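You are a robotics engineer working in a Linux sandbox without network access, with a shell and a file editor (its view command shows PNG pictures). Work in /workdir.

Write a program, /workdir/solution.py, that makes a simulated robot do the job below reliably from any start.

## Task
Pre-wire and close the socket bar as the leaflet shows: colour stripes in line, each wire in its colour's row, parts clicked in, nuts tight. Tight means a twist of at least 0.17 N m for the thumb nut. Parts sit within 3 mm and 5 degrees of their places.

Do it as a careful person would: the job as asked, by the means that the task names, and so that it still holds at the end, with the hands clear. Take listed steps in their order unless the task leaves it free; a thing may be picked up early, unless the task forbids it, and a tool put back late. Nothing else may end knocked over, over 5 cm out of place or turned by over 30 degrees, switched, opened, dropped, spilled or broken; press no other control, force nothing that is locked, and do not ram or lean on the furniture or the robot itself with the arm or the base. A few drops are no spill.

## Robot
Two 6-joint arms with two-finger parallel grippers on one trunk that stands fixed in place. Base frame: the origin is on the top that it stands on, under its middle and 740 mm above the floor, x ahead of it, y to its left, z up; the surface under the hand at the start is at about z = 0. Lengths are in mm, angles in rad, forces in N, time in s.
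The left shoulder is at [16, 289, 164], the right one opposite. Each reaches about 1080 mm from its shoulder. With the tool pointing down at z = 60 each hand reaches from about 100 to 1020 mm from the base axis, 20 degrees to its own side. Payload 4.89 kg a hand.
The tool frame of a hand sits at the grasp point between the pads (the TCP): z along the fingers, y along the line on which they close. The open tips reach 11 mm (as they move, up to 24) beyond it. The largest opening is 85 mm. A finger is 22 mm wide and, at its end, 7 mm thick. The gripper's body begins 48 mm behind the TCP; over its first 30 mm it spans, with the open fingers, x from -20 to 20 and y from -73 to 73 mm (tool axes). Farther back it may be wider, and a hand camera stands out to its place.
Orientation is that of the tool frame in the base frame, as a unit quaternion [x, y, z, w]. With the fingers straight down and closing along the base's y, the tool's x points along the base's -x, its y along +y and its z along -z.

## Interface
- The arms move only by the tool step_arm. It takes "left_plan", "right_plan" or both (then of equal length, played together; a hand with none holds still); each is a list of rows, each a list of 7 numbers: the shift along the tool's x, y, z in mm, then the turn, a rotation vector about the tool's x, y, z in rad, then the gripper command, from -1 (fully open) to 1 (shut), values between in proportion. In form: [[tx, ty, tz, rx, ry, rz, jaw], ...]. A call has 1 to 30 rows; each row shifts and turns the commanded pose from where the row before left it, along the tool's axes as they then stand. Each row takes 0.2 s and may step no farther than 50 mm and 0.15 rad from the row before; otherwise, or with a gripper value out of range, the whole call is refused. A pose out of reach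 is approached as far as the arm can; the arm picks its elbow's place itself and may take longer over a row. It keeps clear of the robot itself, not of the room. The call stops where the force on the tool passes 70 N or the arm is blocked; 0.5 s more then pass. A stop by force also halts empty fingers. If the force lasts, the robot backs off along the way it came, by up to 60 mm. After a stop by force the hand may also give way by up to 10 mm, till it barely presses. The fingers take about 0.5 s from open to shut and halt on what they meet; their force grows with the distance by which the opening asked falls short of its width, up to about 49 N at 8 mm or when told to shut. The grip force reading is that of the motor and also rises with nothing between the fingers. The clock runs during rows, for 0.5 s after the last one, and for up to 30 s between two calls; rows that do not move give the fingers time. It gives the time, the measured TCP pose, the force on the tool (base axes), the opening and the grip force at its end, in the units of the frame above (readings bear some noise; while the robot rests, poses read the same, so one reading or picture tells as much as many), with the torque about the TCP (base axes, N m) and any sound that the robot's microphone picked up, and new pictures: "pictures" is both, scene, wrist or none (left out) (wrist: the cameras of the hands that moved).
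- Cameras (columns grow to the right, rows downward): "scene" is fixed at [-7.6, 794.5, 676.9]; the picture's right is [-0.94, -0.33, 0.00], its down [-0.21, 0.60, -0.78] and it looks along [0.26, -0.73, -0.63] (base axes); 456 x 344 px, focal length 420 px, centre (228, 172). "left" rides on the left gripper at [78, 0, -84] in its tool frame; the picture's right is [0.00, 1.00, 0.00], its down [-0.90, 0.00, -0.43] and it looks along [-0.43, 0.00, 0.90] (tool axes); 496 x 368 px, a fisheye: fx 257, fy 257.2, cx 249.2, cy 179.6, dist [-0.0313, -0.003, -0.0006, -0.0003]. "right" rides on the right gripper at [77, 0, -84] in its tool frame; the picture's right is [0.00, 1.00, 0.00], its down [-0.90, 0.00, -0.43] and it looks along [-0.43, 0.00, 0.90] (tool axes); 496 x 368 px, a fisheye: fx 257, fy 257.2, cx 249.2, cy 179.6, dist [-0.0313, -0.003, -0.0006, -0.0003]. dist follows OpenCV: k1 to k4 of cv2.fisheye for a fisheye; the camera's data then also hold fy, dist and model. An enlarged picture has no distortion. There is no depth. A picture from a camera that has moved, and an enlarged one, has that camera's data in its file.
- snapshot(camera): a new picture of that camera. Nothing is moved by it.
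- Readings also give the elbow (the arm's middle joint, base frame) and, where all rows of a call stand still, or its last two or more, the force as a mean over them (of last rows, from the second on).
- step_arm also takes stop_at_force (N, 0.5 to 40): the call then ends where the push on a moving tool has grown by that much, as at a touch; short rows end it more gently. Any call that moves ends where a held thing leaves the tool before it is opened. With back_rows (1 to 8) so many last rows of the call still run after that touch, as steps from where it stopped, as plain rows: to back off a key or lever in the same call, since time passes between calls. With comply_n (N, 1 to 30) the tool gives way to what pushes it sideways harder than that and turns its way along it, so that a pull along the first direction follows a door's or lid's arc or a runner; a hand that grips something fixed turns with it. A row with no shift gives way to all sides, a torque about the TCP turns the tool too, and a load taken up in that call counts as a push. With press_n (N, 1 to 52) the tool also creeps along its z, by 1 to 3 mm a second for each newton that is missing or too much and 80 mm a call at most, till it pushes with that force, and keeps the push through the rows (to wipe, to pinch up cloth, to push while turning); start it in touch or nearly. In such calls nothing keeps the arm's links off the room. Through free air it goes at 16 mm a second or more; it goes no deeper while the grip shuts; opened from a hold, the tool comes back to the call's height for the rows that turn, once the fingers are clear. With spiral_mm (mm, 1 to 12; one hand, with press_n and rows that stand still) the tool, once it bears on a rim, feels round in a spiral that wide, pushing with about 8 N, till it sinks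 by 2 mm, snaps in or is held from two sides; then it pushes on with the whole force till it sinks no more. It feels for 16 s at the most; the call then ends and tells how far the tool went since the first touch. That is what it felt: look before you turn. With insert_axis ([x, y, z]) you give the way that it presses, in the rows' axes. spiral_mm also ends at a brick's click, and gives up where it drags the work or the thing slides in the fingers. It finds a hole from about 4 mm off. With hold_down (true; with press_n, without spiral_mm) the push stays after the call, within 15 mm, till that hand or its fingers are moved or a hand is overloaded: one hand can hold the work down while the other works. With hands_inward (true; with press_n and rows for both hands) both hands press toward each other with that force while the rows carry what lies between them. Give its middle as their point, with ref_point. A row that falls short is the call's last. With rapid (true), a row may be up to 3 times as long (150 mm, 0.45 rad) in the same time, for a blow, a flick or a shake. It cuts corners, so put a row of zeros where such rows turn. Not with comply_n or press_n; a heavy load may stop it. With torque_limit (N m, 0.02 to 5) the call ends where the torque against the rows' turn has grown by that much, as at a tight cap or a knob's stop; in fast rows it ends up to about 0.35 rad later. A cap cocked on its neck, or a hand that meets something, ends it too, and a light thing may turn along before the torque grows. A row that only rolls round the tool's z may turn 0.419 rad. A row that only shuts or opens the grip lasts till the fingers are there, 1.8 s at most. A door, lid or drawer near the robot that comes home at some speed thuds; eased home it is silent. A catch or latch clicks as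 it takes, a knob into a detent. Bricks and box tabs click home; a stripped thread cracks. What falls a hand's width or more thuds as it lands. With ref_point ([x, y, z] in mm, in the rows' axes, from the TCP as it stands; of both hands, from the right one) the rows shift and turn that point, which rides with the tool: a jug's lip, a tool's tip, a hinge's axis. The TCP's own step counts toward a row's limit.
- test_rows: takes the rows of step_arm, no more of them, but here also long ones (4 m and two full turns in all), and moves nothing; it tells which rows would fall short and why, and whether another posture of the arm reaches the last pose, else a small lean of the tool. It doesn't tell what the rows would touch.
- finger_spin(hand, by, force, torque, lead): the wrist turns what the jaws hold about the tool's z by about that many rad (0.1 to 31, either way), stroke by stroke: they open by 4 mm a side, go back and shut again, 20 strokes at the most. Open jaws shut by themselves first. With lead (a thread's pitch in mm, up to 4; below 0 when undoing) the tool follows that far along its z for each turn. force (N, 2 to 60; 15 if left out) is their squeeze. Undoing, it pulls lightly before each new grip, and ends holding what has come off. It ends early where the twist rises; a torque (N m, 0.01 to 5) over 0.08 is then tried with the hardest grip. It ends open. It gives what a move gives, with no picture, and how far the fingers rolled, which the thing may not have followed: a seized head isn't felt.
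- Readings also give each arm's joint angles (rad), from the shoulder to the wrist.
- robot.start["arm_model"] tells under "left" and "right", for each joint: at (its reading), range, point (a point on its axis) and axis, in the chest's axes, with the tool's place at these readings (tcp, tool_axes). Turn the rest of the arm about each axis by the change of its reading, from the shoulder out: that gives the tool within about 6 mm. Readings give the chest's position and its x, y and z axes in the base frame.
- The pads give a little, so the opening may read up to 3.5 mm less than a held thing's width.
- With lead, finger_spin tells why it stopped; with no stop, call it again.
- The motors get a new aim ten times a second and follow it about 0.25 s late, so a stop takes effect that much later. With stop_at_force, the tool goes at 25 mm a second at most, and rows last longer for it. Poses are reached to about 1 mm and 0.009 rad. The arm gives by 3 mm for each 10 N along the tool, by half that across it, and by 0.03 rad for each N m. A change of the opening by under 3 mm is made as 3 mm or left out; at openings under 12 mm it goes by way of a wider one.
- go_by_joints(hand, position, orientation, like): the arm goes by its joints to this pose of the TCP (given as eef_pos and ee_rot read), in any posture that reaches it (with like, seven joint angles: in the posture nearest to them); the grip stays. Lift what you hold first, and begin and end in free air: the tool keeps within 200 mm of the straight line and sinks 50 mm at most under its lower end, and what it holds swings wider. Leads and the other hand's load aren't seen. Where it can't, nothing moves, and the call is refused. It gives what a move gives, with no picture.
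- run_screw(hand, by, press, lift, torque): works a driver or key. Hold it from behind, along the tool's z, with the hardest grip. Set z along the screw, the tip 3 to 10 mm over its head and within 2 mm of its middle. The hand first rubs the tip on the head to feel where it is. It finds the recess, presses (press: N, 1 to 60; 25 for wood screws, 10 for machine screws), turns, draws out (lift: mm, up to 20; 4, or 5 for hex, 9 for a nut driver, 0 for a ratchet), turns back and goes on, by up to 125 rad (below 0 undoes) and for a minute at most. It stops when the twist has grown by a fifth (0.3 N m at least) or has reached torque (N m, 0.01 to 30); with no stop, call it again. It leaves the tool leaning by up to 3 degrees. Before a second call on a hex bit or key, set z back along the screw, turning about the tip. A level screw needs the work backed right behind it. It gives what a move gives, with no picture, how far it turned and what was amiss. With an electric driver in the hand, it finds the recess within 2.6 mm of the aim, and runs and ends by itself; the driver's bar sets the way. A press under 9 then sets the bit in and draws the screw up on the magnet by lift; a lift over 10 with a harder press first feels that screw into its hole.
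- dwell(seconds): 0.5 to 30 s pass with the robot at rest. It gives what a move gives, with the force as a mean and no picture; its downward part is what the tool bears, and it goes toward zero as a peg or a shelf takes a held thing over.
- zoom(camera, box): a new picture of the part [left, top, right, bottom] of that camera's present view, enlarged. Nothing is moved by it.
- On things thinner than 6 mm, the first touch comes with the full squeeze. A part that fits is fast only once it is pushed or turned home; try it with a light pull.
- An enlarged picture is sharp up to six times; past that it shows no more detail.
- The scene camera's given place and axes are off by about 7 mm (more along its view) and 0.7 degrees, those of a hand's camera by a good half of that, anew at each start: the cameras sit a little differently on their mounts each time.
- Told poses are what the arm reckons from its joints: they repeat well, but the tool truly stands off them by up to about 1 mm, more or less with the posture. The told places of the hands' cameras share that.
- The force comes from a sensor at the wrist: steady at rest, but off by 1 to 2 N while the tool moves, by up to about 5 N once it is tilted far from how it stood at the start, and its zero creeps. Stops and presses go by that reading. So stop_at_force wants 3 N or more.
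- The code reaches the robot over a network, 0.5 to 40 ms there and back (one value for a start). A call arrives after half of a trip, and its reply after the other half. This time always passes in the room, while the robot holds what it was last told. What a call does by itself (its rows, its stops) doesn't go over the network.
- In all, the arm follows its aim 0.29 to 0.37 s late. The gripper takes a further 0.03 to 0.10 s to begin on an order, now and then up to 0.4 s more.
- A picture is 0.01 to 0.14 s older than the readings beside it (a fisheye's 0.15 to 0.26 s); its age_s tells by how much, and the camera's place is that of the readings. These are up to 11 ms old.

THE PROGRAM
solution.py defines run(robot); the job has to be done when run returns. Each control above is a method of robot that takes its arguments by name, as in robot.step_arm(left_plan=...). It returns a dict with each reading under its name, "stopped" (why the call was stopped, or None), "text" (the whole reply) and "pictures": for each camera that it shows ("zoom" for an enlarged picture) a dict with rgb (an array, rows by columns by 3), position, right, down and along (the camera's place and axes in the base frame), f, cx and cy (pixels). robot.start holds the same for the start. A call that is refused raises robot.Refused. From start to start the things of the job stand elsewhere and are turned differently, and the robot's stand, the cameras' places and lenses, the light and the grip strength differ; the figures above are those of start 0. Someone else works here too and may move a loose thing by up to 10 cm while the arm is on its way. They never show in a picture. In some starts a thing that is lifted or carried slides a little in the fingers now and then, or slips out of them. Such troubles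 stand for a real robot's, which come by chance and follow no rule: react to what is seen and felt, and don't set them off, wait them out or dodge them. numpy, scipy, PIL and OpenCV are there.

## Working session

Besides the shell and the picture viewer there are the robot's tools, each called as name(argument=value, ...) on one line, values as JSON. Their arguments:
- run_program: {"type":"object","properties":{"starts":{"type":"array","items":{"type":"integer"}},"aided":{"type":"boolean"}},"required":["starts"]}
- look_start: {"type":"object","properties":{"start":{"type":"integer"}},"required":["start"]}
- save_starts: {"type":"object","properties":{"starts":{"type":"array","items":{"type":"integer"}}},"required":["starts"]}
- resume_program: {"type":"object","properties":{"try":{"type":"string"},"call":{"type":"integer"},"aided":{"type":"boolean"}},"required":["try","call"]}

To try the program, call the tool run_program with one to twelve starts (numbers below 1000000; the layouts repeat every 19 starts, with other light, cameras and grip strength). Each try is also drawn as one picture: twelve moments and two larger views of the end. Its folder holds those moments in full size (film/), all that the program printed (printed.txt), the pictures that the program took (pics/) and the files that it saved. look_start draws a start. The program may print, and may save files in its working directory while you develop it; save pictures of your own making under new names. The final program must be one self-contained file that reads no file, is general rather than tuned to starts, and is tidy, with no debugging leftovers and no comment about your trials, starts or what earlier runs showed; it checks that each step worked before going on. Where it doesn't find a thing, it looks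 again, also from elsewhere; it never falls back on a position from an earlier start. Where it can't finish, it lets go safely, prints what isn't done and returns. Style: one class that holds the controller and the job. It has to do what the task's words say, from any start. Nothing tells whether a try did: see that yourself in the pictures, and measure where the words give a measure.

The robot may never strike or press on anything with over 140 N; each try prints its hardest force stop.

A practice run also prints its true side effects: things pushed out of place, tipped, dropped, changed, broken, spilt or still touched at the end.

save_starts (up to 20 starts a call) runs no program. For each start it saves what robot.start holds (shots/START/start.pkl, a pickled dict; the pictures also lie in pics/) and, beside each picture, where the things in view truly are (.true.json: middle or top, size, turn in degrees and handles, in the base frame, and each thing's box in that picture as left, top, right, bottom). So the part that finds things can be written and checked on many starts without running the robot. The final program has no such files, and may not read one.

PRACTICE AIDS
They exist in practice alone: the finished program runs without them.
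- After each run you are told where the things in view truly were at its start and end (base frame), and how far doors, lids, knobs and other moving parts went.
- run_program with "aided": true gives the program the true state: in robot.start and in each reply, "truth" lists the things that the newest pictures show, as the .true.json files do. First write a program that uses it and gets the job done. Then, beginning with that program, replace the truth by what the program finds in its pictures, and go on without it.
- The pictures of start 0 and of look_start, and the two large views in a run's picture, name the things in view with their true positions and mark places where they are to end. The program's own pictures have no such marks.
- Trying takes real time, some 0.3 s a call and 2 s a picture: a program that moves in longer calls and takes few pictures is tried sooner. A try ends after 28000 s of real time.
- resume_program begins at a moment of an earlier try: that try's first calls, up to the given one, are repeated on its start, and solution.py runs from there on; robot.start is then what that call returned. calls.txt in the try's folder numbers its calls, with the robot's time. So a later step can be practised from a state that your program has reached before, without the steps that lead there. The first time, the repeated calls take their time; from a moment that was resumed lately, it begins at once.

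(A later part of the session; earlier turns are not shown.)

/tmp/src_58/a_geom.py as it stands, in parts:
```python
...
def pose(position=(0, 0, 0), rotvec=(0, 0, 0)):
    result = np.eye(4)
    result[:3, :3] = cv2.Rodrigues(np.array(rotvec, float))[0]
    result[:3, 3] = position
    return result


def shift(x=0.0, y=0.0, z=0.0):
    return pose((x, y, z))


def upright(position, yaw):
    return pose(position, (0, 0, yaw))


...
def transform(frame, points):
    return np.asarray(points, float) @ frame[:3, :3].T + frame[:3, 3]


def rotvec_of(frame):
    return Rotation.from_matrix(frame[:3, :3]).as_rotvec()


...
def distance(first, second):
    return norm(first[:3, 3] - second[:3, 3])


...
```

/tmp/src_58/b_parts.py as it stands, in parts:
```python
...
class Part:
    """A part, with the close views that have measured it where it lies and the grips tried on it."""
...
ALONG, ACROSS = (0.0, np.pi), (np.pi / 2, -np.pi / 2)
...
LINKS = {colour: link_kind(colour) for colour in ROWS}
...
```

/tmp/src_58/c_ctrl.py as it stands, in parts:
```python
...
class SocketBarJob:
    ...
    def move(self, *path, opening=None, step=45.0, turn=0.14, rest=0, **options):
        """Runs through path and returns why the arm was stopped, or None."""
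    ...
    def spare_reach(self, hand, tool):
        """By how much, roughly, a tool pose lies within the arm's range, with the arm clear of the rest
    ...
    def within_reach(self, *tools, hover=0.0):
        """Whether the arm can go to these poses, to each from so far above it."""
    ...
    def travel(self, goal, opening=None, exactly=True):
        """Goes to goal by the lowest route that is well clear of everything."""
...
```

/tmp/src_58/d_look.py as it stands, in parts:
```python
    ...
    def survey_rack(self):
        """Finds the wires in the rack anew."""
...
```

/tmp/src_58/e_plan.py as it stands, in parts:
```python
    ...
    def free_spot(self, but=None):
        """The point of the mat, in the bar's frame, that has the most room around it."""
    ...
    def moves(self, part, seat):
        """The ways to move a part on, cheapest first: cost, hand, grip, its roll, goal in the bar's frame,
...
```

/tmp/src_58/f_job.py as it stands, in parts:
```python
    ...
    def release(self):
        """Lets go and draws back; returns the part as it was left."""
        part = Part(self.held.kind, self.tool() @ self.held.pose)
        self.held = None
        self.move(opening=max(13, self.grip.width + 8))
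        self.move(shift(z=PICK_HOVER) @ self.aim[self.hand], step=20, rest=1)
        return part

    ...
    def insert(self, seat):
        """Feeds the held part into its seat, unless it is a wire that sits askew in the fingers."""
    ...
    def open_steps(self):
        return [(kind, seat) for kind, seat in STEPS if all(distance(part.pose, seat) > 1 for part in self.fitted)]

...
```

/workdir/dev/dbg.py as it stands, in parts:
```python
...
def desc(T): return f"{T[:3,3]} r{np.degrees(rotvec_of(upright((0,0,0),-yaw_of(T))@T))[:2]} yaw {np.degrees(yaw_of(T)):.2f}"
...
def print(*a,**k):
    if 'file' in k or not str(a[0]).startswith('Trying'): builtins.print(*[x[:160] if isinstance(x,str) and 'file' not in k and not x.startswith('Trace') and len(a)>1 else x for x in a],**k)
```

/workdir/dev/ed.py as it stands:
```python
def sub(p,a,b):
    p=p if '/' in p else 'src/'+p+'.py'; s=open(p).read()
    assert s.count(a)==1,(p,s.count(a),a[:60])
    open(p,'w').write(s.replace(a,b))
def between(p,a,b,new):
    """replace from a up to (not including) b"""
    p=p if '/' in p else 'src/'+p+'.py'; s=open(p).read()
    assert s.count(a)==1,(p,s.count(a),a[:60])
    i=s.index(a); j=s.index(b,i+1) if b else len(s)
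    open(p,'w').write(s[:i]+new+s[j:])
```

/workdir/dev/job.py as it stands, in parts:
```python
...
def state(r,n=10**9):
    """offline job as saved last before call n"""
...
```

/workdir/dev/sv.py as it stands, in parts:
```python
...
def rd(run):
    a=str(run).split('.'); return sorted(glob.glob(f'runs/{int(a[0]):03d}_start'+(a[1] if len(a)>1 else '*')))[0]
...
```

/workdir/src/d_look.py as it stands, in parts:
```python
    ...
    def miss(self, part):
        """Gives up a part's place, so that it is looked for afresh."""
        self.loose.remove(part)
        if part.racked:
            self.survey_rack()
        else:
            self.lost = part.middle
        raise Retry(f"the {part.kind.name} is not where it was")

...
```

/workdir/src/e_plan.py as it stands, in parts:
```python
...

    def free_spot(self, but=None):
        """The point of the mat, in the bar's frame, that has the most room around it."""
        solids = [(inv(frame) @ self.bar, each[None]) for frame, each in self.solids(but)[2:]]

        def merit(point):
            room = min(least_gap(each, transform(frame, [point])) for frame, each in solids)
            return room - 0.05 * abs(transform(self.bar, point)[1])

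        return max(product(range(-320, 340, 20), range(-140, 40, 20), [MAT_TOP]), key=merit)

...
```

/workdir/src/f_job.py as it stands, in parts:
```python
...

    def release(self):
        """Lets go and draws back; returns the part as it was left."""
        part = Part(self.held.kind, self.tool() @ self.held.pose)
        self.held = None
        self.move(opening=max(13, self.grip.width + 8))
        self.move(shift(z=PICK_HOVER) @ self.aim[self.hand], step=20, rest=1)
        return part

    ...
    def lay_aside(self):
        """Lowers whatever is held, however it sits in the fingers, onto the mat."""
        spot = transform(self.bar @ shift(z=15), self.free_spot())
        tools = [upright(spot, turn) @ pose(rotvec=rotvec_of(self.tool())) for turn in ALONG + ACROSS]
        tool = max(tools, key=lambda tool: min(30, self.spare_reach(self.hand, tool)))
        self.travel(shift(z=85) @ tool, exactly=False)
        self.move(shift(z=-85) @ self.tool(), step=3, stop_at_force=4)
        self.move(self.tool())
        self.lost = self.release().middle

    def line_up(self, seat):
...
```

```bash
cd /workdir && PYTHONPATH=dev python3 - <<'EOP'
from ed import *
sub('e_plan','''    def free_spot(self, but=None):
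        """The point of the mat, in the bar's frame, that has the most room around it."""
        solids = [(inv(frame) @ self.bar, each[None]) for frame, each in self.solids(but)[2:]]
''','''    def free_spot(self, part):
        """The point of the mat, in the bar's frame, with the most room for a part; a wire stays near the rack."""
        solids = [(inv(frame) @ self.bar, each[None]) for frame, each in self.solids(part)[2:]]
        xs = range(-320, -170 if part.kind.is_wire else 340, 20)
''')
sub('e_plan','product(range(-320, 340, 20), range','product(xs, range')
sub('f_job','''        spot = transform(self.bar @ shift(z=15), self.free_spot())
        tools = [upright(spot, turn) @ pose(rotvec=rotvec_of(self.tool())) for turn in ALONG + ACROSS]
        tool = max(tools, key=lambda tool: min(30, self.spare_reach(self.hand, tool)))
        self.travel(shift(z=85) @ tool, exactly=False)
        self.move(shift(z=-85) @ self.tool(), step=3, stop_at_force=4)
        self.move(self.tool())
        self.lost = self.release().middle
''','''        spot = transform(self.bar @ shift(z=15), self.free_spot(self.held))
        tools = [upright(spot, turn) @ pose(rotvec=rotvec_of(self.tool())) for turn in ALONG + ACROSS]
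        tools.sort(key=lambda tool: -min(30, self.spare_reach(self.hand, tool)))
        tool = next((tool for tool in tools if self.within_reach(tool, hover=85)), tools[0])
        self.travel(shift(z=85) @ tool, exactly=False)
        self.move(shift(z=(tool - self.tool())[2, 3]) @ self.tool(), step=3, stop_at_force=4)
        self.move(self.tool())
        self.lost = self.release(room=50).middle
''')
sub('f_job','''    def release(self):''','''    def release(self, room=8):''')
sub('f_job','''self.move(opening=max(13, self.grip.width + 8))''','''self.move(opening=np.clip(self.grip.width + room, 13, 85))''')
sub('d_look','''        self.loose.remove(part)
        if part.racked:
            self.survey_rack()
        else:
            self.lost = part.middle
        raise''','''        if part.racked:
            self.survey_rack()
        self.loose = [each for each in self.loose if each.kind is not part.kind or distance(each.pose, part.pose) > 20]
        self.lost = part.middle
        raise''')
EOP
cat > /tmp/g.py <<'EOF'
import sys,time; sys.path.insert(0,'dev')
from job import *
for r,step,T in (('57.243',10,upright((267.6,-153.2,23.5),np.radians(-94))@pose(rotvec=(-np.pi/2,0,0))),('57.245',10,upright((410.5,-74.4,9.8),np.radians(-15))@pose(rotvec=(np.radians(89),0,0)))):
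    n=[int(l.split()[-1]) for l in open(rd(r)+'/log.txt') if 'SAVED' in l][step]
    j=state(r,n); p=Part(LINKS['red'],T); j.loose.append(p)
    seat=[s for k,s in j.open_steps() if k is p.kind][0]
    t=time.time(); M=list(j.moves(p,seat)); print(r,len(M),time.time()-t)
    for cost,hand,grip,roll,goal,last in M[:3]: print('  ',round(cost,1),hand,grip.width,grip.tool[:3,3].round(1),desc(goal),last)
EOF
python3 /tmp/g.py
```

```text
57.243 8 6.757408618927002
   33.2 left 3.3 [ 12.  -23.4  13. ] [-200.   -135.18  -10.85] yaw 0.00 tilt 90.00 False
   33.2 left 3.3 [ 12.  -23.4  13. ] [-200.   -135.18  -10.85] yaw 0.00 tilt 90.00 False
   33.3 left 3.3 [ 12.  -23.4  13. ] [-215.18 -120.    -10.85] yaw -90.00 tilt 90.00 False
57.245 0 6.616766929626465
```

```bash
cd /workdir && sed -i 's/j.loose.append(p)/j.loose=[q for q in j.loose if distance(q.pose,T)>5]+[p]/' /tmp/g.py && python3 /tmp/g.py && ./mk full
```

```text
57.243 8 6.658441543579102
   33.2 left 3.3 [ 12.  -23.4  13. ] [-200.   -135.18  -10.85] yaw 0.00 tilt 90.00 False
   33.2 left 3.3 [ 12.  -23.4  13. ] [-200.   -135.18  -10.85] yaw 0.00 tilt 90.00 False
   33.3 left 3.3 [ 12.  -23.4  13. ] [-215.18 -120.    -10.85] yaw -90.00 tilt 90.00 False
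57.245 8 6.337483644485474
   34.3 right 3.3 [12.  23.4 13. ] [-244.82 -140.    -10.85] yaw -90.00 tilt 90.00 False
   34.3 right 3.3 [12.  23.4 13. ] [-275.18 -140.    -10.85] yaw 90.00 tilt 90.00 False
   34.4 right 3.3 [12.  23.4 13. ] [-275.18 -140.    -10.85] yaw 90.00 tilt 90.00 False
built
```

run_program(starts=[260,261,262,263,264,265,266,267,268,269,270,271])

```text
start 260: the program ran to its end; ended at 1372 s after 624 calls; force stops 0; side effects: none; picture: runs/059_start260/film.png
truly, at the start (base frame, mm): back cover middle [413.0, 89.0, 28.0], turned 76.0 degrees; switch module middle [250.0, 440.0, 21.0], turned -88.0 degrees; socket module middle [210.0, 240.0, 21.0], turned 49.0 degrees; socket module middle [259.0, 512.0, 19.0], turned 52.0 degrees; socket module middle [352.0, 555.0, 13.0], turned 106.0 degrees; green link wire middle [280.0, -82.0, 24.0], turned -90.0 degrees; green link wire middle [280.0, -136.0, 24.0], turned -90.0 degrees; green link wire middle [280.0, -190.0, 24.0], turned -90.0 degrees; blue link wire middle [325.0, -82.0, 24.0], turned -90.0 degrees; blue link wire middle [325.0, -136.0, 24.0], turned -90.0 degrees; blue link wire middle [325.0, -190.0, 24.0], turned -90.0 degrees; red link wire middle [235.0, -82.0, 24.0], turned -90.0 degrees; red link wire middle [235.0, -136.0, 24.0], turned -90.0 degrees; red link wire middle [235.0, -190.0, 24.0], turned -90.0 degrees; red tail wire middle [233.0, -230.0, 45.0], turned -90.0 degrees; green tail wire middle [278.0, -230.0, 45.0], turned -90.0 degrees
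truly, at the end (base frame, mm): back cover middle [301.0, 119.0, 41.0], turned -90.0 degrees; switch module middle [300.0, 191.0, 22.0], turned -90.0 degrees; socket module middle [301.0, 47.0, 22.0], turned -90.0 degrees; socket module middle [301.0, 95.0, 22.0], turned -90.0 degrees; socket module middle [300.0, 143.0, 22.0], turned -90.0 degrees; green link wire middle [301.0, 71.0, 41.0], turned -90.0 degrees; green link wire middle [300.0, 119.0, 41.0], turned -89.0 degrees; green link wire middle [300.0, 167.0, 41.0], turned -90.0 degrees; blue link wire middle [316.0, 71.0, 41.0], turned -90.0 degrees; blue link wire middle [315.0, 119.0, 41.0], turned -90.0 degrees; blue link wire middle [315.0, 167.0, 41.0], turned -90.0 degrees; red link wire middle [286.0, 71.0, 41.0], turned -90.0 degrees; red link wire middle [285.0, 119.0, 41.0], turned -90.0 degrees; red link wire middle [285.0, 167.0, 41.0], turned -90.0 degrees; red tail wire middle [285.0, 203.0, 63.0], turned -90.0 degrees; green tail wire middle [300.0, 203.0, 63.0], turned -45.0 degrees
The socket bar is assembled.

start 261: the program ran to its end; ended at 1346 s after 634 calls; force stops 0; side effects: none; picture: runs/059_start261/film.png
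truly, at the start (base frame, mm): back cover middle [440.0, 90.0, 28.0], turned -89.0 degrees; switch module middle [284.0, 378.0, 21.0], turned 23.0 degrees; socket module middle [211.0, 395.0, 21.0], turned 16.0 degrees; socket module middle [357.0, 409.0, 21.0], turned -13.0 degrees; socket module middle [330.0, 265.0, 21.0], turned -111.0 degrees; green link wire middle [280.0, -132.0, 24.0], turned -90.0 degrees; green link wire middle [280.0, -186.0, 24.0], turned -90.0 degrees; green link wire middle [280.0, -240.0, 24.0], turned -90.0 degrees; blue link wire middle [325.0, -132.0, 24.0], turned -90.0 degrees; blue link wire middle [325.0, -186.0, 24.0], turned -90.0 degrees; blue link wire middle [325.0, -240.0, 24.0], turned -90.0 degrees; red link wire middle [235.0, -132.0, 24.0], turned -90.0 degrees; red link wire middle [235.0, -186.0, 24.0], turned -90.0 degrees; red link wire middle [235.0, -240.0, 24.0], turned -90.0 degrees; red tail wire middle [233.0, -280.0, 45.0], turned -90.0 degrees; green tail wire middle [278.0, -280.0, 45.0], turned -90.0 degrees
truly, at the end (base frame, mm): back cover middle [301.0, 69.0, 41.0], turned -90.0 degrees; switch module middle [299.0, 141.0, 22.0], turned -90.0 degrees; socket module middle [300.0, 45.0, 22.0], turned -89.0 degrees; socket module middle [300.0, 93.0, 22.0], turned -90.0 degrees; socket module middle [300.0, -3.0, 22.0], turned -90.0 degrees; green link wire middle [300.0, 21.0, 41.0], turned -89.0 degrees; green link wire middle [300.0, 69.0, 41.0], turned -89.0 degrees; green link wire middle [300.0, 117.0, 41.0], turned -90.0 degrees; blue link wire middle [315.0, 21.0, 41.0], turned -90.0 degrees; blue link wire middle [315.0, 69.0, 41.0], turned -90.0 degrees; blue link wire middle [315.0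, 117.0, 41.0], turned -89.0 degrees; red link wire middle [285.0, 21.0, 41.0], turned -90.0 degrees; red link wire middle [285.0, 69.0, 41.0], turned -90.0 degrees; red link wire middle [285.0, 117.0, 41.0], turned -90.0 degrees; red tail wire middle [284.0, 153.0, 63.0], turned -47.0 degrees; green tail wire middle [299.0, 153.0, 63.0], turned -44.0 degrees
The socket bar is assembled.

start 262: the program ran to its end; ended at 1334 s after 619 calls; force stops 0; side effects: none; picture: runs/059_start262/film.png
truly, at the start (base frame, mm): back cover middle [440.0, -10.0, 28.0], turned -89.0 degrees; switch module middle [301.0, 209.0, 21.0], turned 165.0 degrees; socket module middle [234.0, 154.0, 21.0], turned 78.0 degrees; socket module middle [322.0, 400.0, 13.0], turned 131.0 degrees; green link wire middle [280.0, -232.0, 24.0], turned -90.0 degrees; green link wire middle [280.0, -286.0, 24.0], turned -90.0 degrees; green link wire middle [280.0, -340.0, 24.0], turned -90.0 degrees; blue link wire middle [325.0, -232.0, 24.0], turned -90.0 degrees; blue link wire middle [325.0, -286.0, 24.0], turned -90.0 degrees; blue link wire middle [325.0, -340.0, 24.0], turned -90.0 degrees; red link wire middle [235.0, -232.0, 24.0], turned -90.0 degrees; red link wire middle [235.0, -286.0, 24.0], turned -90.0 degrees; red link wire middle [235.0, -340.0, 24.0], turned -90.0 degrees; red tail wire middle [233.0, -380.0, 45.0], turned -90.0 degrees; green tail wire middle [278.0, -380.0, 45.0], turned -90.0 degrees; blue tail wire middle [323.0, -380.0, 45.0], turned -90.0 degrees
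truly, at the end (base frame, mm): back cover middle [301.0, -31.0, 41.0], turned -90.0 degrees; switch module middle [301.0, 41.0, 22.0], turned -90.0 degrees; socket module middle [301.0, -7.0, 22.0], turned -90.0 degrees; blue link wire middle [316.0, -79.0, 41.0], turned -90.0 degrees; blue link wire middle [316.0, -31.0, 41.0], turned -90.0 degrees; red tail wire middle [286.0, 53.0, 63.0], turned 46.0 degrees; green tail wire middle [301.0, 53.0, 63.0], turned -90.0 degrees; blue tail wire middle [316.0, 53.0, 63.0], turned -44.0 degrees; cable bush middle [301.0, 53.0, 65.0], turned -90.0 degrees; thumb nut middle [300.0, 91.0, 69.0], turned 146.0 degrees; thumb nut middle [301.0, -153.0, 69.0], turned -69.0 degrees; socket bar board middle [345.0, -30.0, 9.0], turned -90.0 degrees; socket bar frame middle [301.0, -31.0, 41.0], turned -90.0 degrees
The socket bar is assembled.

start 263: the program ran to its end; ended at 1387 s after 648 calls; force stops 0; side effects: none; picture: runs/059_start263/film.png
truly, at the start (base frame, mm): back cover middle [440.0, -10.0, 28.0], turned -89.0 degrees; switch module middle [216.0, 267.0, 21.0], turned -24.0 degrees; socket module middle [202.0, 133.0, 21.0], turned -83.0 degrees; socket module middle [343.0, 203.0, 21.0], turned -34.0 degrees; socket module middle [276.0, 378.0, 16.0], turned 22.0 degrees; green link wire middle [280.0, -232.0, 24.0], turned -90.0 degrees; green link wire middle [280.0, -286.0, 24.0], turned -90.0 degrees; green link wire middle [280.0, -340.0, 24.0], turned -90.0 degrees; blue link wire middle [325.0, -232.0, 24.0], turned -90.0 degrees; blue link wire middle [325.0, -286.0, 24.0], turned -90.0 degrees; blue link wire middle [325.0, -340.0, 24.0], turned -90.0 degrees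; red link wire middle [235.0, -232.0, 24.0], turned -90.0 degrees; red link wire middle [235.0, -286.0, 24.0], turned -90.0 degrees; red link wire middle [235.0, -340.0, 24.0], turned -90.0 degrees; red tail wire middle [233.0, -380.0, 45.0], turned -90.0 degrees; green tail wire middle [278.0, -380.0, 45.0], turned -90.0 degrees
truly, at the end (base frame, mm): back cover middle [300.0, -31.0, 41.0], turned -90.0 degrees; switch module middle [299.0, 41.0, 22.0], turned -90.0 degrees; socket module middle [300.0, -103.0, 22.0], turned -90.0 degrees; socket module middle [300.0, -55.0, 22.0], turned -90.0 degrees; socket module middle [300.0, -7.0, 22.0], turned -90.0 degrees; green link wire middle [300.0, -79.0, 41.0], turned -90.0 degrees; green link wire middle [300.0, -31.0, 41.0], turned -90.0 degrees; green link wire middle [300.0, 17.0, 41.0], turned -90.0 degrees; blue link wire middle [315.0, -79.0, 41.0], turned -89.0 degrees; blue link wire middle [315.0, -31.0, 41.0], turned -89.0 degrees; blue link wire middle [315.0, 17.0, 41.0], turned -90.0 degrees; red link wire middle [285.0, -79.0, 41.0], turned -89.0 degrees; red link wire middle [285.0, -31.0, 41.0], turned -89.0 degrees; red link wire middle [285.0, 17.0, 41.0], turned -89.0 degrees; red tail wire middle [284.0, 53.0, 63.0], turned 46.0 degrees; green tail wire middle [299.0, 53.0, 63.0], turned -91.0 degrees
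The socket bar is assembled.

start 264: the program ran to its end; ended at 1352 s after 636 calls; force stops 0; side effects: none; picture: runs/059_start264/film.png
truly, at the start (base frame, mm): back cover middle [440.0, 90.0, 28.0], turned -89.0 degrees; switch module middle [208.0, 401.0, 21.0], turned -127.0 degrees; socket module middle [251.0, 325.0, 21.0], turned 19.0 degrees; socket module middle [321.0, 402.0, 21.0], turned 78.0 degrees; socket module middle [340.0, 319.0, 21.0], turned -113.0 degrees; green link wire middle [280.0, -132.0, 24.0], turned -90.0 degrees; green link wire middle [280.0, -186.0, 24.0], turned -90.0 degrees; green link wire middle [280.0, -240.0, 24.0], turned -90.0 degrees; blue link wire middle [325.0, -132.0, 24.0], turned -90.0 degrees; blue link wire middle [325.0, -186.0, 24.0], turned -90.0 degrees; blue link wire middle [325.0, -240.0, 24.0], turned -90.0 degrees; red link wire middle [235.0, -132.0, 24.0], turned -90.0 degrees; red link wire middle [235.0, -186.0, 24.0], turned -90.0 degrees; red link wire middle [235.0, -240.0, 24.0], turned -90.0 degrees; red tail wire middle [233.0, -280.0, 45.0], turned -90.0 degrees; green tail wire middle [278.0, -280.0, 45.0], turned -90.0 degrees
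truly, at the end (base frame, mm): back cover middle [301.0, 69.0, 41.0], turned -90.0 degrees; switch module middle [300.0, 142.0, 22.0], turned -90.0 degrees; socket module middle [301.0, 46.0, 22.0], turned -90.0 degrees; socket module middle [301.0, 94.0, 22.0], turned -90.0 degrees; socket module middle [301.0, -2.0, 22.0], turned -90.0 degrees; green link wire middle [301.0, 22.0, 41.0], turned -90.0 degrees; green link wire middle [301.0, 70.0, 41.0], turned -90.0 degrees; green link wire middle [300.0, 118.0, 41.0], turned -90.0 degrees; blue link wire middle [316.0, 22.0, 41.0], turned -90.0 degrees; blue link wire middle [316.0, 70.0, 41.0], turned -90.0 degrees; blue link wire middle [315.0, 118.0, 41.0], turned -90.0 degrees; red link wire middle [286.0, 22.0, 41.0], turned -90.0 degrees; red link wire middle [286.0, 70.0, 41.0], turned -90.0 degrees; red link wire middle [285.0, 118.0, 41.0], turned -90.0 degrees; red tail wire middle [285.0, 154.0, 63.0], turned -45.0 degrees; green tail wire middle [300.0, 154.0, 63.0], turned -46.0 degrees
The socket bar is assembled.

start 265: the program ran to its end; ended at 1295 s after 614 calls; force stops 0; side effects: none; picture: runs/059_start265/film.png
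truly, at the start (base frame, mm): back cover middle [376.0, -19.0, 28.0], turned -90.0 degrees; switch module middle [205.0, 284.0, 21.0], turned -60.0 degrees; socket module middle [218.0, 139.0, 21.0], turned 177.0 degrees; socket module middle [335.0, 290.0, 21.0], turned -89.0 degrees; socket module middle [252.0, 394.0, 13.0], turned -85.0 degrees; green link wire middle [280.0, -232.0, 24.0], turned -90.0 degrees; green link wire middle [280.0, -286.0, 24.0], turned -90.0 degrees; green link wire middle [280.0, -340.0, 24.0], turned -90.0 degrees; blue link wire middle [325.0, -232.0, 24.0], turned -90.0 degrees; blue link wire middle [325.0, -286.0, 24.0], turned -90.0 degrees; blue link wire middle [325.0, -340.0, 24.0], turned -90.0 degrees; red link wire middle [235.0, -232.0, 24.0], turned -90.0 degrees; red link wire middle [235.0, -286.0, 24.0], turned -90.0 degrees; red link wire middle [235.0, -340.0, 24.0], turned -90.0 degrees; red tail wire middle [233.0, -380.0, 45.0], turned -90.0 degrees; green tail wire middle [278.0, -380.0, 45.0], turned -90.0 degrees
truly, at the end (base frame, mm): back cover middle [300.0, -31.0, 41.0], turned -90.0 degrees; switch module middle [300.0, 42.0, 22.0], turned -90.0 degrees; socket module middle [300.0, -102.0, 22.0], turned -90.0 degrees; socket module middle [300.0, -54.0, 22.0], turned -90.0 degrees; socket module middle [300.0, -6.0, 22.0], turned -90.0 degrees; green link wire middle [300.0, -78.0, 41.0], turned -90.0 degrees; green link wire middle [300.0, -30.0, 41.0], turned -90.0 degrees; green link wire middle [300.0, 18.0, 41.0], turned -90.0 degrees; blue link wire middle [315.0, -78.0, 41.0], turned -90.0 degrees; blue link wire middle [315.0, -30.0, 41.0], turned -90.0 degrees; blue link wire middle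 [315.0, 18.0, 41.0], turned -90.0 degrees; red link wire middle [285.0, -78.0, 41.0], turned -90.0 degrees; red link wire middle [285.0, -30.0, 41.0], turned -90.0 degrees; red link wire middle [285.0, 18.0, 41.0], turned -89.0 degrees; red tail wire middle [285.0, 54.0, 63.0], turned 45.0 degrees; green tail wire middle [300.0, 54.0, 63.0], turned -90.0 degrees
The socket bar is assembled.

start 266: the program ran to its end; ended at 1276 s after 599 calls; force stops 0; side effects: none; picture: runs/059_start266/film.png
truly, at the start (base frame, mm): back cover middle [469.0, 19.0, 28.0], turned -87.0 degrees; switch module middle [216.0, 264.0, 21.0], turned 23.0 degrees; socket module middle [199.0, 77.0, 21.0], turned 88.0 degrees; socket module middle [324.0, 246.0, 21.0], turned -41.0 degrees; socket module middle [206.0, 388.0, 13.0], turned -147.0 degrees; green link wire middle [280.0, -232.0, 24.0], turned -90.0 degrees; green link wire middle [280.0, -286.0, 24.0], turned -90.0 degrees; green link wire middle [280.0, -340.0, 24.0], turned -90.0 degrees; blue link wire middle [325.0, -232.0, 24.0], turned -90.0 degrees; blue link wire middle [325.0, -286.0, 24.0], turned -90.0 degrees; blue link wire middle [325.0, -340.0, 24.0], turned -90.0 degrees; red link wire middle [235.0, -232.0, 24.0], turned -90.0 degrees; red link wire middle [235.0, -286.0, 24.0], turned -90.0 degrees; red link wire middle [235.0, -340.0, 24.0], turned -90.0 degrees; red tail wire middle [233.0, -380.0, 45.0], turned -90.0 degrees; green tail wire middle [278.0, -380.0, 45.0], turned -90.0 degrees
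truly, at the end (base frame, mm): back cover middle [301.0, -30.0, 41.0], turned -90.0 degrees; switch module middle [301.0, 42.0, 22.0], turned -90.0 degrees; socket module middle [301.0, -102.0, 22.0], turned -90.0 degrees; socket module middle [301.0, -54.0, 22.0], turned -90.0 degrees; socket module middle [301.0, -6.0, 22.0], turned -90.0 degrees; green link wire middle [301.0, -78.0, 41.0], turned -90.0 degrees; green link wire middle [301.0, -30.0, 41.0], turned -91.0 degrees; green link wire middle [301.0, 18.0, 41.0], turned -90.0 degrees; blue link wire middle [316.0, -78.0, 41.0], turned -90.0 degrees; blue link wire middle [316.0, -30.0, 41.0], turned -90.0 degrees; blue link wire middle [316.0, 18.0, 41.0], turned -90.0 degrees; red link wire middle [286.0, -78.0, 41.0], turned -90.0 degrees; red link wire middle [286.0, -30.0, 41.0], turned -90.0 degrees; red link wire middle [286.0, 18.0, 41.0], turned -90.0 degrees; red tail wire middle [286.0, 54.0, 63.0], turned 45.0 degrees; green tail wire middle [301.0, 54.0, 63.0], turned -89.0 degrees
The socket bar is assembled.

start 267: the program ran to its end; ended at 1317 s after 613 calls; force stops 0; side effects: none; picture: runs/059_start267/film.png
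truly, at the start (base frame, mm): back cover middle [440.0, -110.0, 28.0], turned -89.0 degrees; switch module middle [230.0, 13.0, 21.0], turned -180.0 degrees; socket module middle [248.0, 172.0, 21.0], turned -72.0 degrees; socket module middle [141.0, 270.0, 13.0], turned -42.0 degrees; socket module middle [346.0, 49.0, 21.0], turned -171.0 degrees; green link wire middle [280.0, -332.0, 24.0], turned -90.0 degrees; green link wire middle [280.0, -386.0, 24.0], turned -90.0 degrees; green link wire middle [280.0, -440.0, 24.0], turned -90.0 degrees; blue link wire middle [325.0, -332.0, 24.0], turned -90.0 degrees; blue link wire middle [325.0, -386.0, 24.0], turned -90.0 degrees; blue link wire middle [325.0, -440.0, 24.0], turned -90.0 degrees; red link wire middle [235.0, -332.0, 24.0], turned -90.0 degrees; red link wire middle [235.0, -386.0, 24.0], turned -90.0 degrees; red link wire middle [235.0, -440.0, 24.0], turned -90.0 degrees; red tail wire middle [233.0, -480.0, 45.0], turned -90.0 degrees; green tail wire middle [278.0, -480.0, 45.0], turned -90.0 degrees
truly, at the end (base frame, mm): back cover middle [300.0, -132.0, 41.0], turned -90.0 degrees; switch module middle [300.0, -59.0, 22.0], turned -90.0 degrees; socket module middle [300.0, -155.0, 22.0], turned -90.0 degrees; socket module middle [300.0, -107.0, 22.0], turned -90.0 degrees; socket module middle [300.0, -203.0, 22.0], turned -90.0 degrees; green link wire middle [300.0, -179.0, 41.0], turned -89.0 degrees; green link wire middle [300.0, -131.0, 41.0], turned -90.0 degrees; green link wire middle [300.0, -83.0, 41.0], turned -90.0 degrees; blue link wire middle [315.0, -179.0, 41.0], turned -90.0 degrees; blue link wire middle [315.0, -131.0, 41.0], turned -90.0 degrees; blue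 link wire middle [315.0, -83.0, 41.0], turned -89.0 degrees; red link wire middle [285.0, -179.0, 41.0], turned -90.0 degrees; red link wire middle [285.0, -131.0, 41.0], turned -90.0 degrees; red link wire middle [285.0, -83.0, 41.0], turned -90.0 degrees; red tail wire middle [285.0, -47.0, 63.0], turned 46.0 degrees; green tail wire middle [300.0, -47.0, 63.0], turned -45.0 degrees
The socket bar is assembled.

start 268: the program ran to its end; ended at 1371 s after 626 calls; force stops 0; side effects: none; picture: runs/059_start268/film.png
truly, at the start (base frame, mm): back cover middle [390.0, 40.0, 28.0], turned -89.0 degrees; switch module middle [257.0, 221.0, 21.0], turned 0.0 degrees; socket module middle [179.0, 34.0, 21.0], turned -161.0 degrees; socket module middle [184.0, 409.0, 19.0], turned 13.0 degrees; socket module middle [270.0, 342.0, 21.0], turned 55.0 degrees; green link wire middle [231.0, -182.0, 24.0], turned -90.0 degrees; green link wire middle [231.0, -236.0, 24.0], turned -90.0 degrees; green link wire middle [231.0, -290.0, 24.0], turned -90.0 degrees; blue link wire middle [276.0, -182.0, 24.0], turned -90.0 degrees; blue link wire middle [276.0, -236.0, 24.0], turned -90.0 degrees; blue link wire middle [276.0, -290.0, 24.0], turned -90.0 degrees; red link wire middle [186.0, -182.0, 24.0], turned -90.0 degrees; red link wire middle [186.0, -236.0, 24.0], turned -90.0 degrees; red link wire middle [186.0, -290.0, 24.0], turned -90.0 degrees; red tail wire middle [183.0, -330.0, 45.0], turned -90.0 degrees; green tail wire middle [228.0, -331.0, 45.0], turned -90.0 degrees
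truly, at the end (base frame, mm): back cover middle [250.0, 20.0, 41.0], turned -90.0 degrees; switch module middle [250.0, 93.0, 22.0], turned -90.0 degrees; socket module middle [251.0, -51.0, 22.0], turned -90.0 degrees; socket module middle [250.0, 45.0, 22.0], turned -90.0 degrees; socket module middle [250.0, -3.0, 22.0], turned -90.0 degrees; green link wire middle [251.0, -27.0, 41.0], turned -90.0 degrees; green link wire middle [250.0, 21.0, 41.0], turned -90.0 degrees; green link wire middle [250.0, 69.0, 41.0], turned -90.0 degrees; blue link wire middle [266.0, -27.0, 41.0], turned -89.0 degrees; blue link wire middle [265.0, 21.0, 41.0], turned -89.0 degrees; blue link wire middle [265.0, 69.0, 41.0], turned -89.0 degrees; red link wire middle [236.0, -27.0, 41.0], turned -90.0 degrees; red link wire middle [235.0, 21.0, 41.0], turned -90.0 degrees; red link wire middle [235.0, 69.0, 41.0], turned -89.0 degrees; red tail wire middle [235.0, 105.0, 63.0], turned 45.0 degrees; green tail wire middle [250.0, 105.0, 63.0], turned -45.0 degrees
The socket bar is assembled.

start 269: the program ran to its end; ended at 1344 s after 624 calls; force stops 0; side effects: none; picture: runs/059_start269/film.png
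truly, at the start (base frame, mm): back cover middle [390.0, 40.0, 28.0], turned -89.0 degrees; switch module middle [186.0, 212.0, 21.0], turned -144.0 degrees; socket module middle [158.0, 9.0, 21.0], turned 21.0 degrees; socket module middle [298.0, 387.0, 21.0], turned 61.0 degrees; socket module middle [223.0, 414.0, 18.0], turned 168.0 degrees; green link wire middle [230.0, -182.0, 24.0], turned -90.0 degrees; green link wire middle [230.0, -236.0, 24.0], turned -90.0 degrees; green link wire middle [230.0, -290.0, 24.0], turned -90.0 degrees; blue link wire middle [275.0, -182.0, 24.0], turned -90.0 degrees; blue link wire middle [275.0, -236.0, 24.0], turned -90.0 degrees; blue link wire middle [275.0, -290.0, 24.0], turned -90.0 degrees; red link wire middle [185.0, -182.0, 24.0], turned -90.0 degrees; red link wire middle [185.0, -236.0, 24.0], turned -90.0 degrees; red link wire middle [185.0, -290.0, 24.0], turned -90.0 degrees; red tail wire middle [183.0, -330.0, 45.0], turned -90.0 degrees; green tail wire middle [228.0, -330.0, 45.0], turned -90.0 degrees
truly, at the end (base frame, mm): back cover middle [250.0, 20.0, 41.0], turned -90.0 degrees; switch module middle [249.0, 93.0, 22.0], turned -90.0 degrees; socket module middle [250.0, -51.0, 22.0], turned -90.0 degrees; socket module middle [250.0, -3.0, 22.0], turned -89.0 degrees; socket module middle [250.0, 45.0, 22.0], turned -90.0 degrees; green link wire middle [250.0, -27.0, 41.0], turned -90.0 degrees; green link wire middle [250.0, 21.0, 41.0], turned -90.0 degrees; green link wire middle [249.0, 69.0, 41.0], turned -90.0 degrees; blue link wire middle [265.0, -27.0, 41.0], turned -90.0 degrees; blue link wire middle [265.0, 21.0, 41.0], turned -89.0 degrees; blue link wire middle [264.0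, 69.0, 41.0], turned -89.0 degrees; red link wire middle [235.0, -27.0, 41.0], turned -89.0 degrees; red link wire middle [235.0, 21.0, 41.0], turned -89.0 degrees; red link wire middle [234.0, 69.0, 41.0], turned -89.0 degrees; red tail wire middle [234.0, 105.0, 63.0], turned 113.0 degrees; green tail wire middle [249.0, 105.0, 63.0], turned -90.0 degrees
The socket bar is assembled.

start 270: the program ran to its end; ended at 1321 s after 599 calls; force stops 0; side effects: none; picture: runs/059_start270/film.png
truly, at the start (base frame, mm): back cover middle [440.0, 90.0, 28.0], turned -89.0 degrees; switch module middle [201.0, 374.0, 21.0], turned -86.0 degrees; socket module middle [261.0, 284.0, 21.0], turned -143.0 degrees; socket module middle [308.0, 434.0, 21.0], turned -45.0 degrees; socket module middle [336.0, 261.0, 21.0], turned 167.0 degrees; green link wire middle [280.0, -132.0, 24.0], turned -90.0 degrees; green link wire middle [280.0, -186.0, 24.0], turned -90.0 degrees; green link wire middle [280.0, -240.0, 24.0], turned -90.0 degrees; blue link wire middle [325.0, -132.0, 24.0], turned -90.0 degrees; blue link wire middle [325.0, -186.0, 24.0], turned -90.0 degrees; blue link wire middle [325.0, -240.0, 24.0], turned -90.0 degrees; red link wire middle [235.0, -132.0, 24.0], turned -90.0 degrees; red link wire middle [235.0, -186.0, 24.0], turned -90.0 degrees; red link wire middle [235.0, -240.0, 24.0], turned -90.0 degrees; red tail wire middle [233.0, -280.0, 45.0], turned -90.0 degrees; green tail wire middle [278.0, -280.0, 45.0], turned -90.0 degrees
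truly, at the end (base frame, mm): back cover middle [300.0, 70.0, 41.0], turned -90.0 degrees; switch module middle [300.0, 142.0, 22.0], turned -90.0 degrees; socket module middle [300.0, 46.0, 22.0], turned -90.0 degrees; socket module middle [300.0, 94.0, 22.0], turned -90.0 degrees; socket module middle [301.0, -2.0, 22.0], turned -90.0 degrees; green link wire middle [301.0, 22.0, 41.0], turned -90.0 degrees; green link wire middle [300.0, 70.0, 41.0], turned -89.0 degrees; green link wire middle [300.0, 118.0, 41.0], turned -89.0 degrees; blue link wire middle [316.0, 22.0, 41.0], turned -90.0 degrees; blue link wire middle [315.0, 70.0, 41.0], turned -89.0 degrees; blue link wire middle [315.0, 118.0, 41.0], turned -90.0 degrees; red link wire middle [286.0, 21.0, 41.0], turned -90.0 degrees; red link wire middle [285.0, 69.0, 41.0], turned -89.0 degrees; red link wire middle [285.0, 117.0, 41.0], turned -90.0 degrees; red tail wire middle [285.0, 153.0, 63.0], turned -1.0 degrees; green tail wire middle [300.0, 154.0, 63.0], turned -45.0 degrees
The socket bar is assembled.

start 271: the program ran to its end; ended at 1455 s after 675 calls; force stops 0; side effects: none; picture: runs/059_start271/film.png
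truly, at the start (base frame, mm): back cover middle [390.0, 140.0, 28.0], turned -89.0 degrees; switch module middle [200.0, 440.0, 21.0], turned -88.0 degrees; socket module middle [211.0, 340.0, 21.0], turned -57.0 degrees; socket module middle [221.0, 516.0, 18.0], turned 60.0 degrees; socket module middle [304.0, 456.0, 21.0], turned 62.0 degrees; green link wire middle [230.0, -82.0, 24.0], turned -90.0 degrees; green link wire middle [230.0, -136.0, 24.0], turned -90.0 degrees; green link wire middle [230.0, -190.0, 24.0], turned -90.0 degrees; blue link wire middle [275.0, -82.0, 24.0], turned -90.0 degrees; blue link wire middle [275.0, -136.0, 24.0], turned -90.0 degrees; blue link wire middle [275.0, -190.0, 24.0], turned -90.0 degrees; red link wire middle [185.0, -82.0, 24.0], turned -90.0 degrees; red link wire middle [185.0, -136.0, 24.0], turned -90.0 degrees; red link wire middle [185.0, -190.0, 24.0], turned -90.0 degrees; red tail wire middle [183.0, -230.0, 45.0], turned -90.0 degrees; green tail wire middle [228.0, -230.0, 45.0], turned -90.0 degrees
truly, at the end (base frame, mm): back cover middle [250.0, 119.0, 41.0], turned -90.0 degrees; socket module middle [250.0, 96.0, 22.0], turned -90.0 degrees; blue tail wire middle [264.0, 204.0, 63.0], turned -44.0 degrees; cable bush middle [250.0, 203.0, 65.0], turned 90.0 degrees; thumb nut middle [249.0, 242.0, 69.0], turned -13.0 degrees; thumb nut middle [250.0, -2.0, 69.0], turned -106.0 degrees; socket bar frame middle [250.0, 120.0, 41.0], turned -90.0 degrees; socket bar leaflet middle [572.0, 168.0, 133.0], turned -90.0 degrees; socket bar board middle [294.0, 120.0, 9.0], turned -90.0 degrees
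The socket bar is assembled.
```

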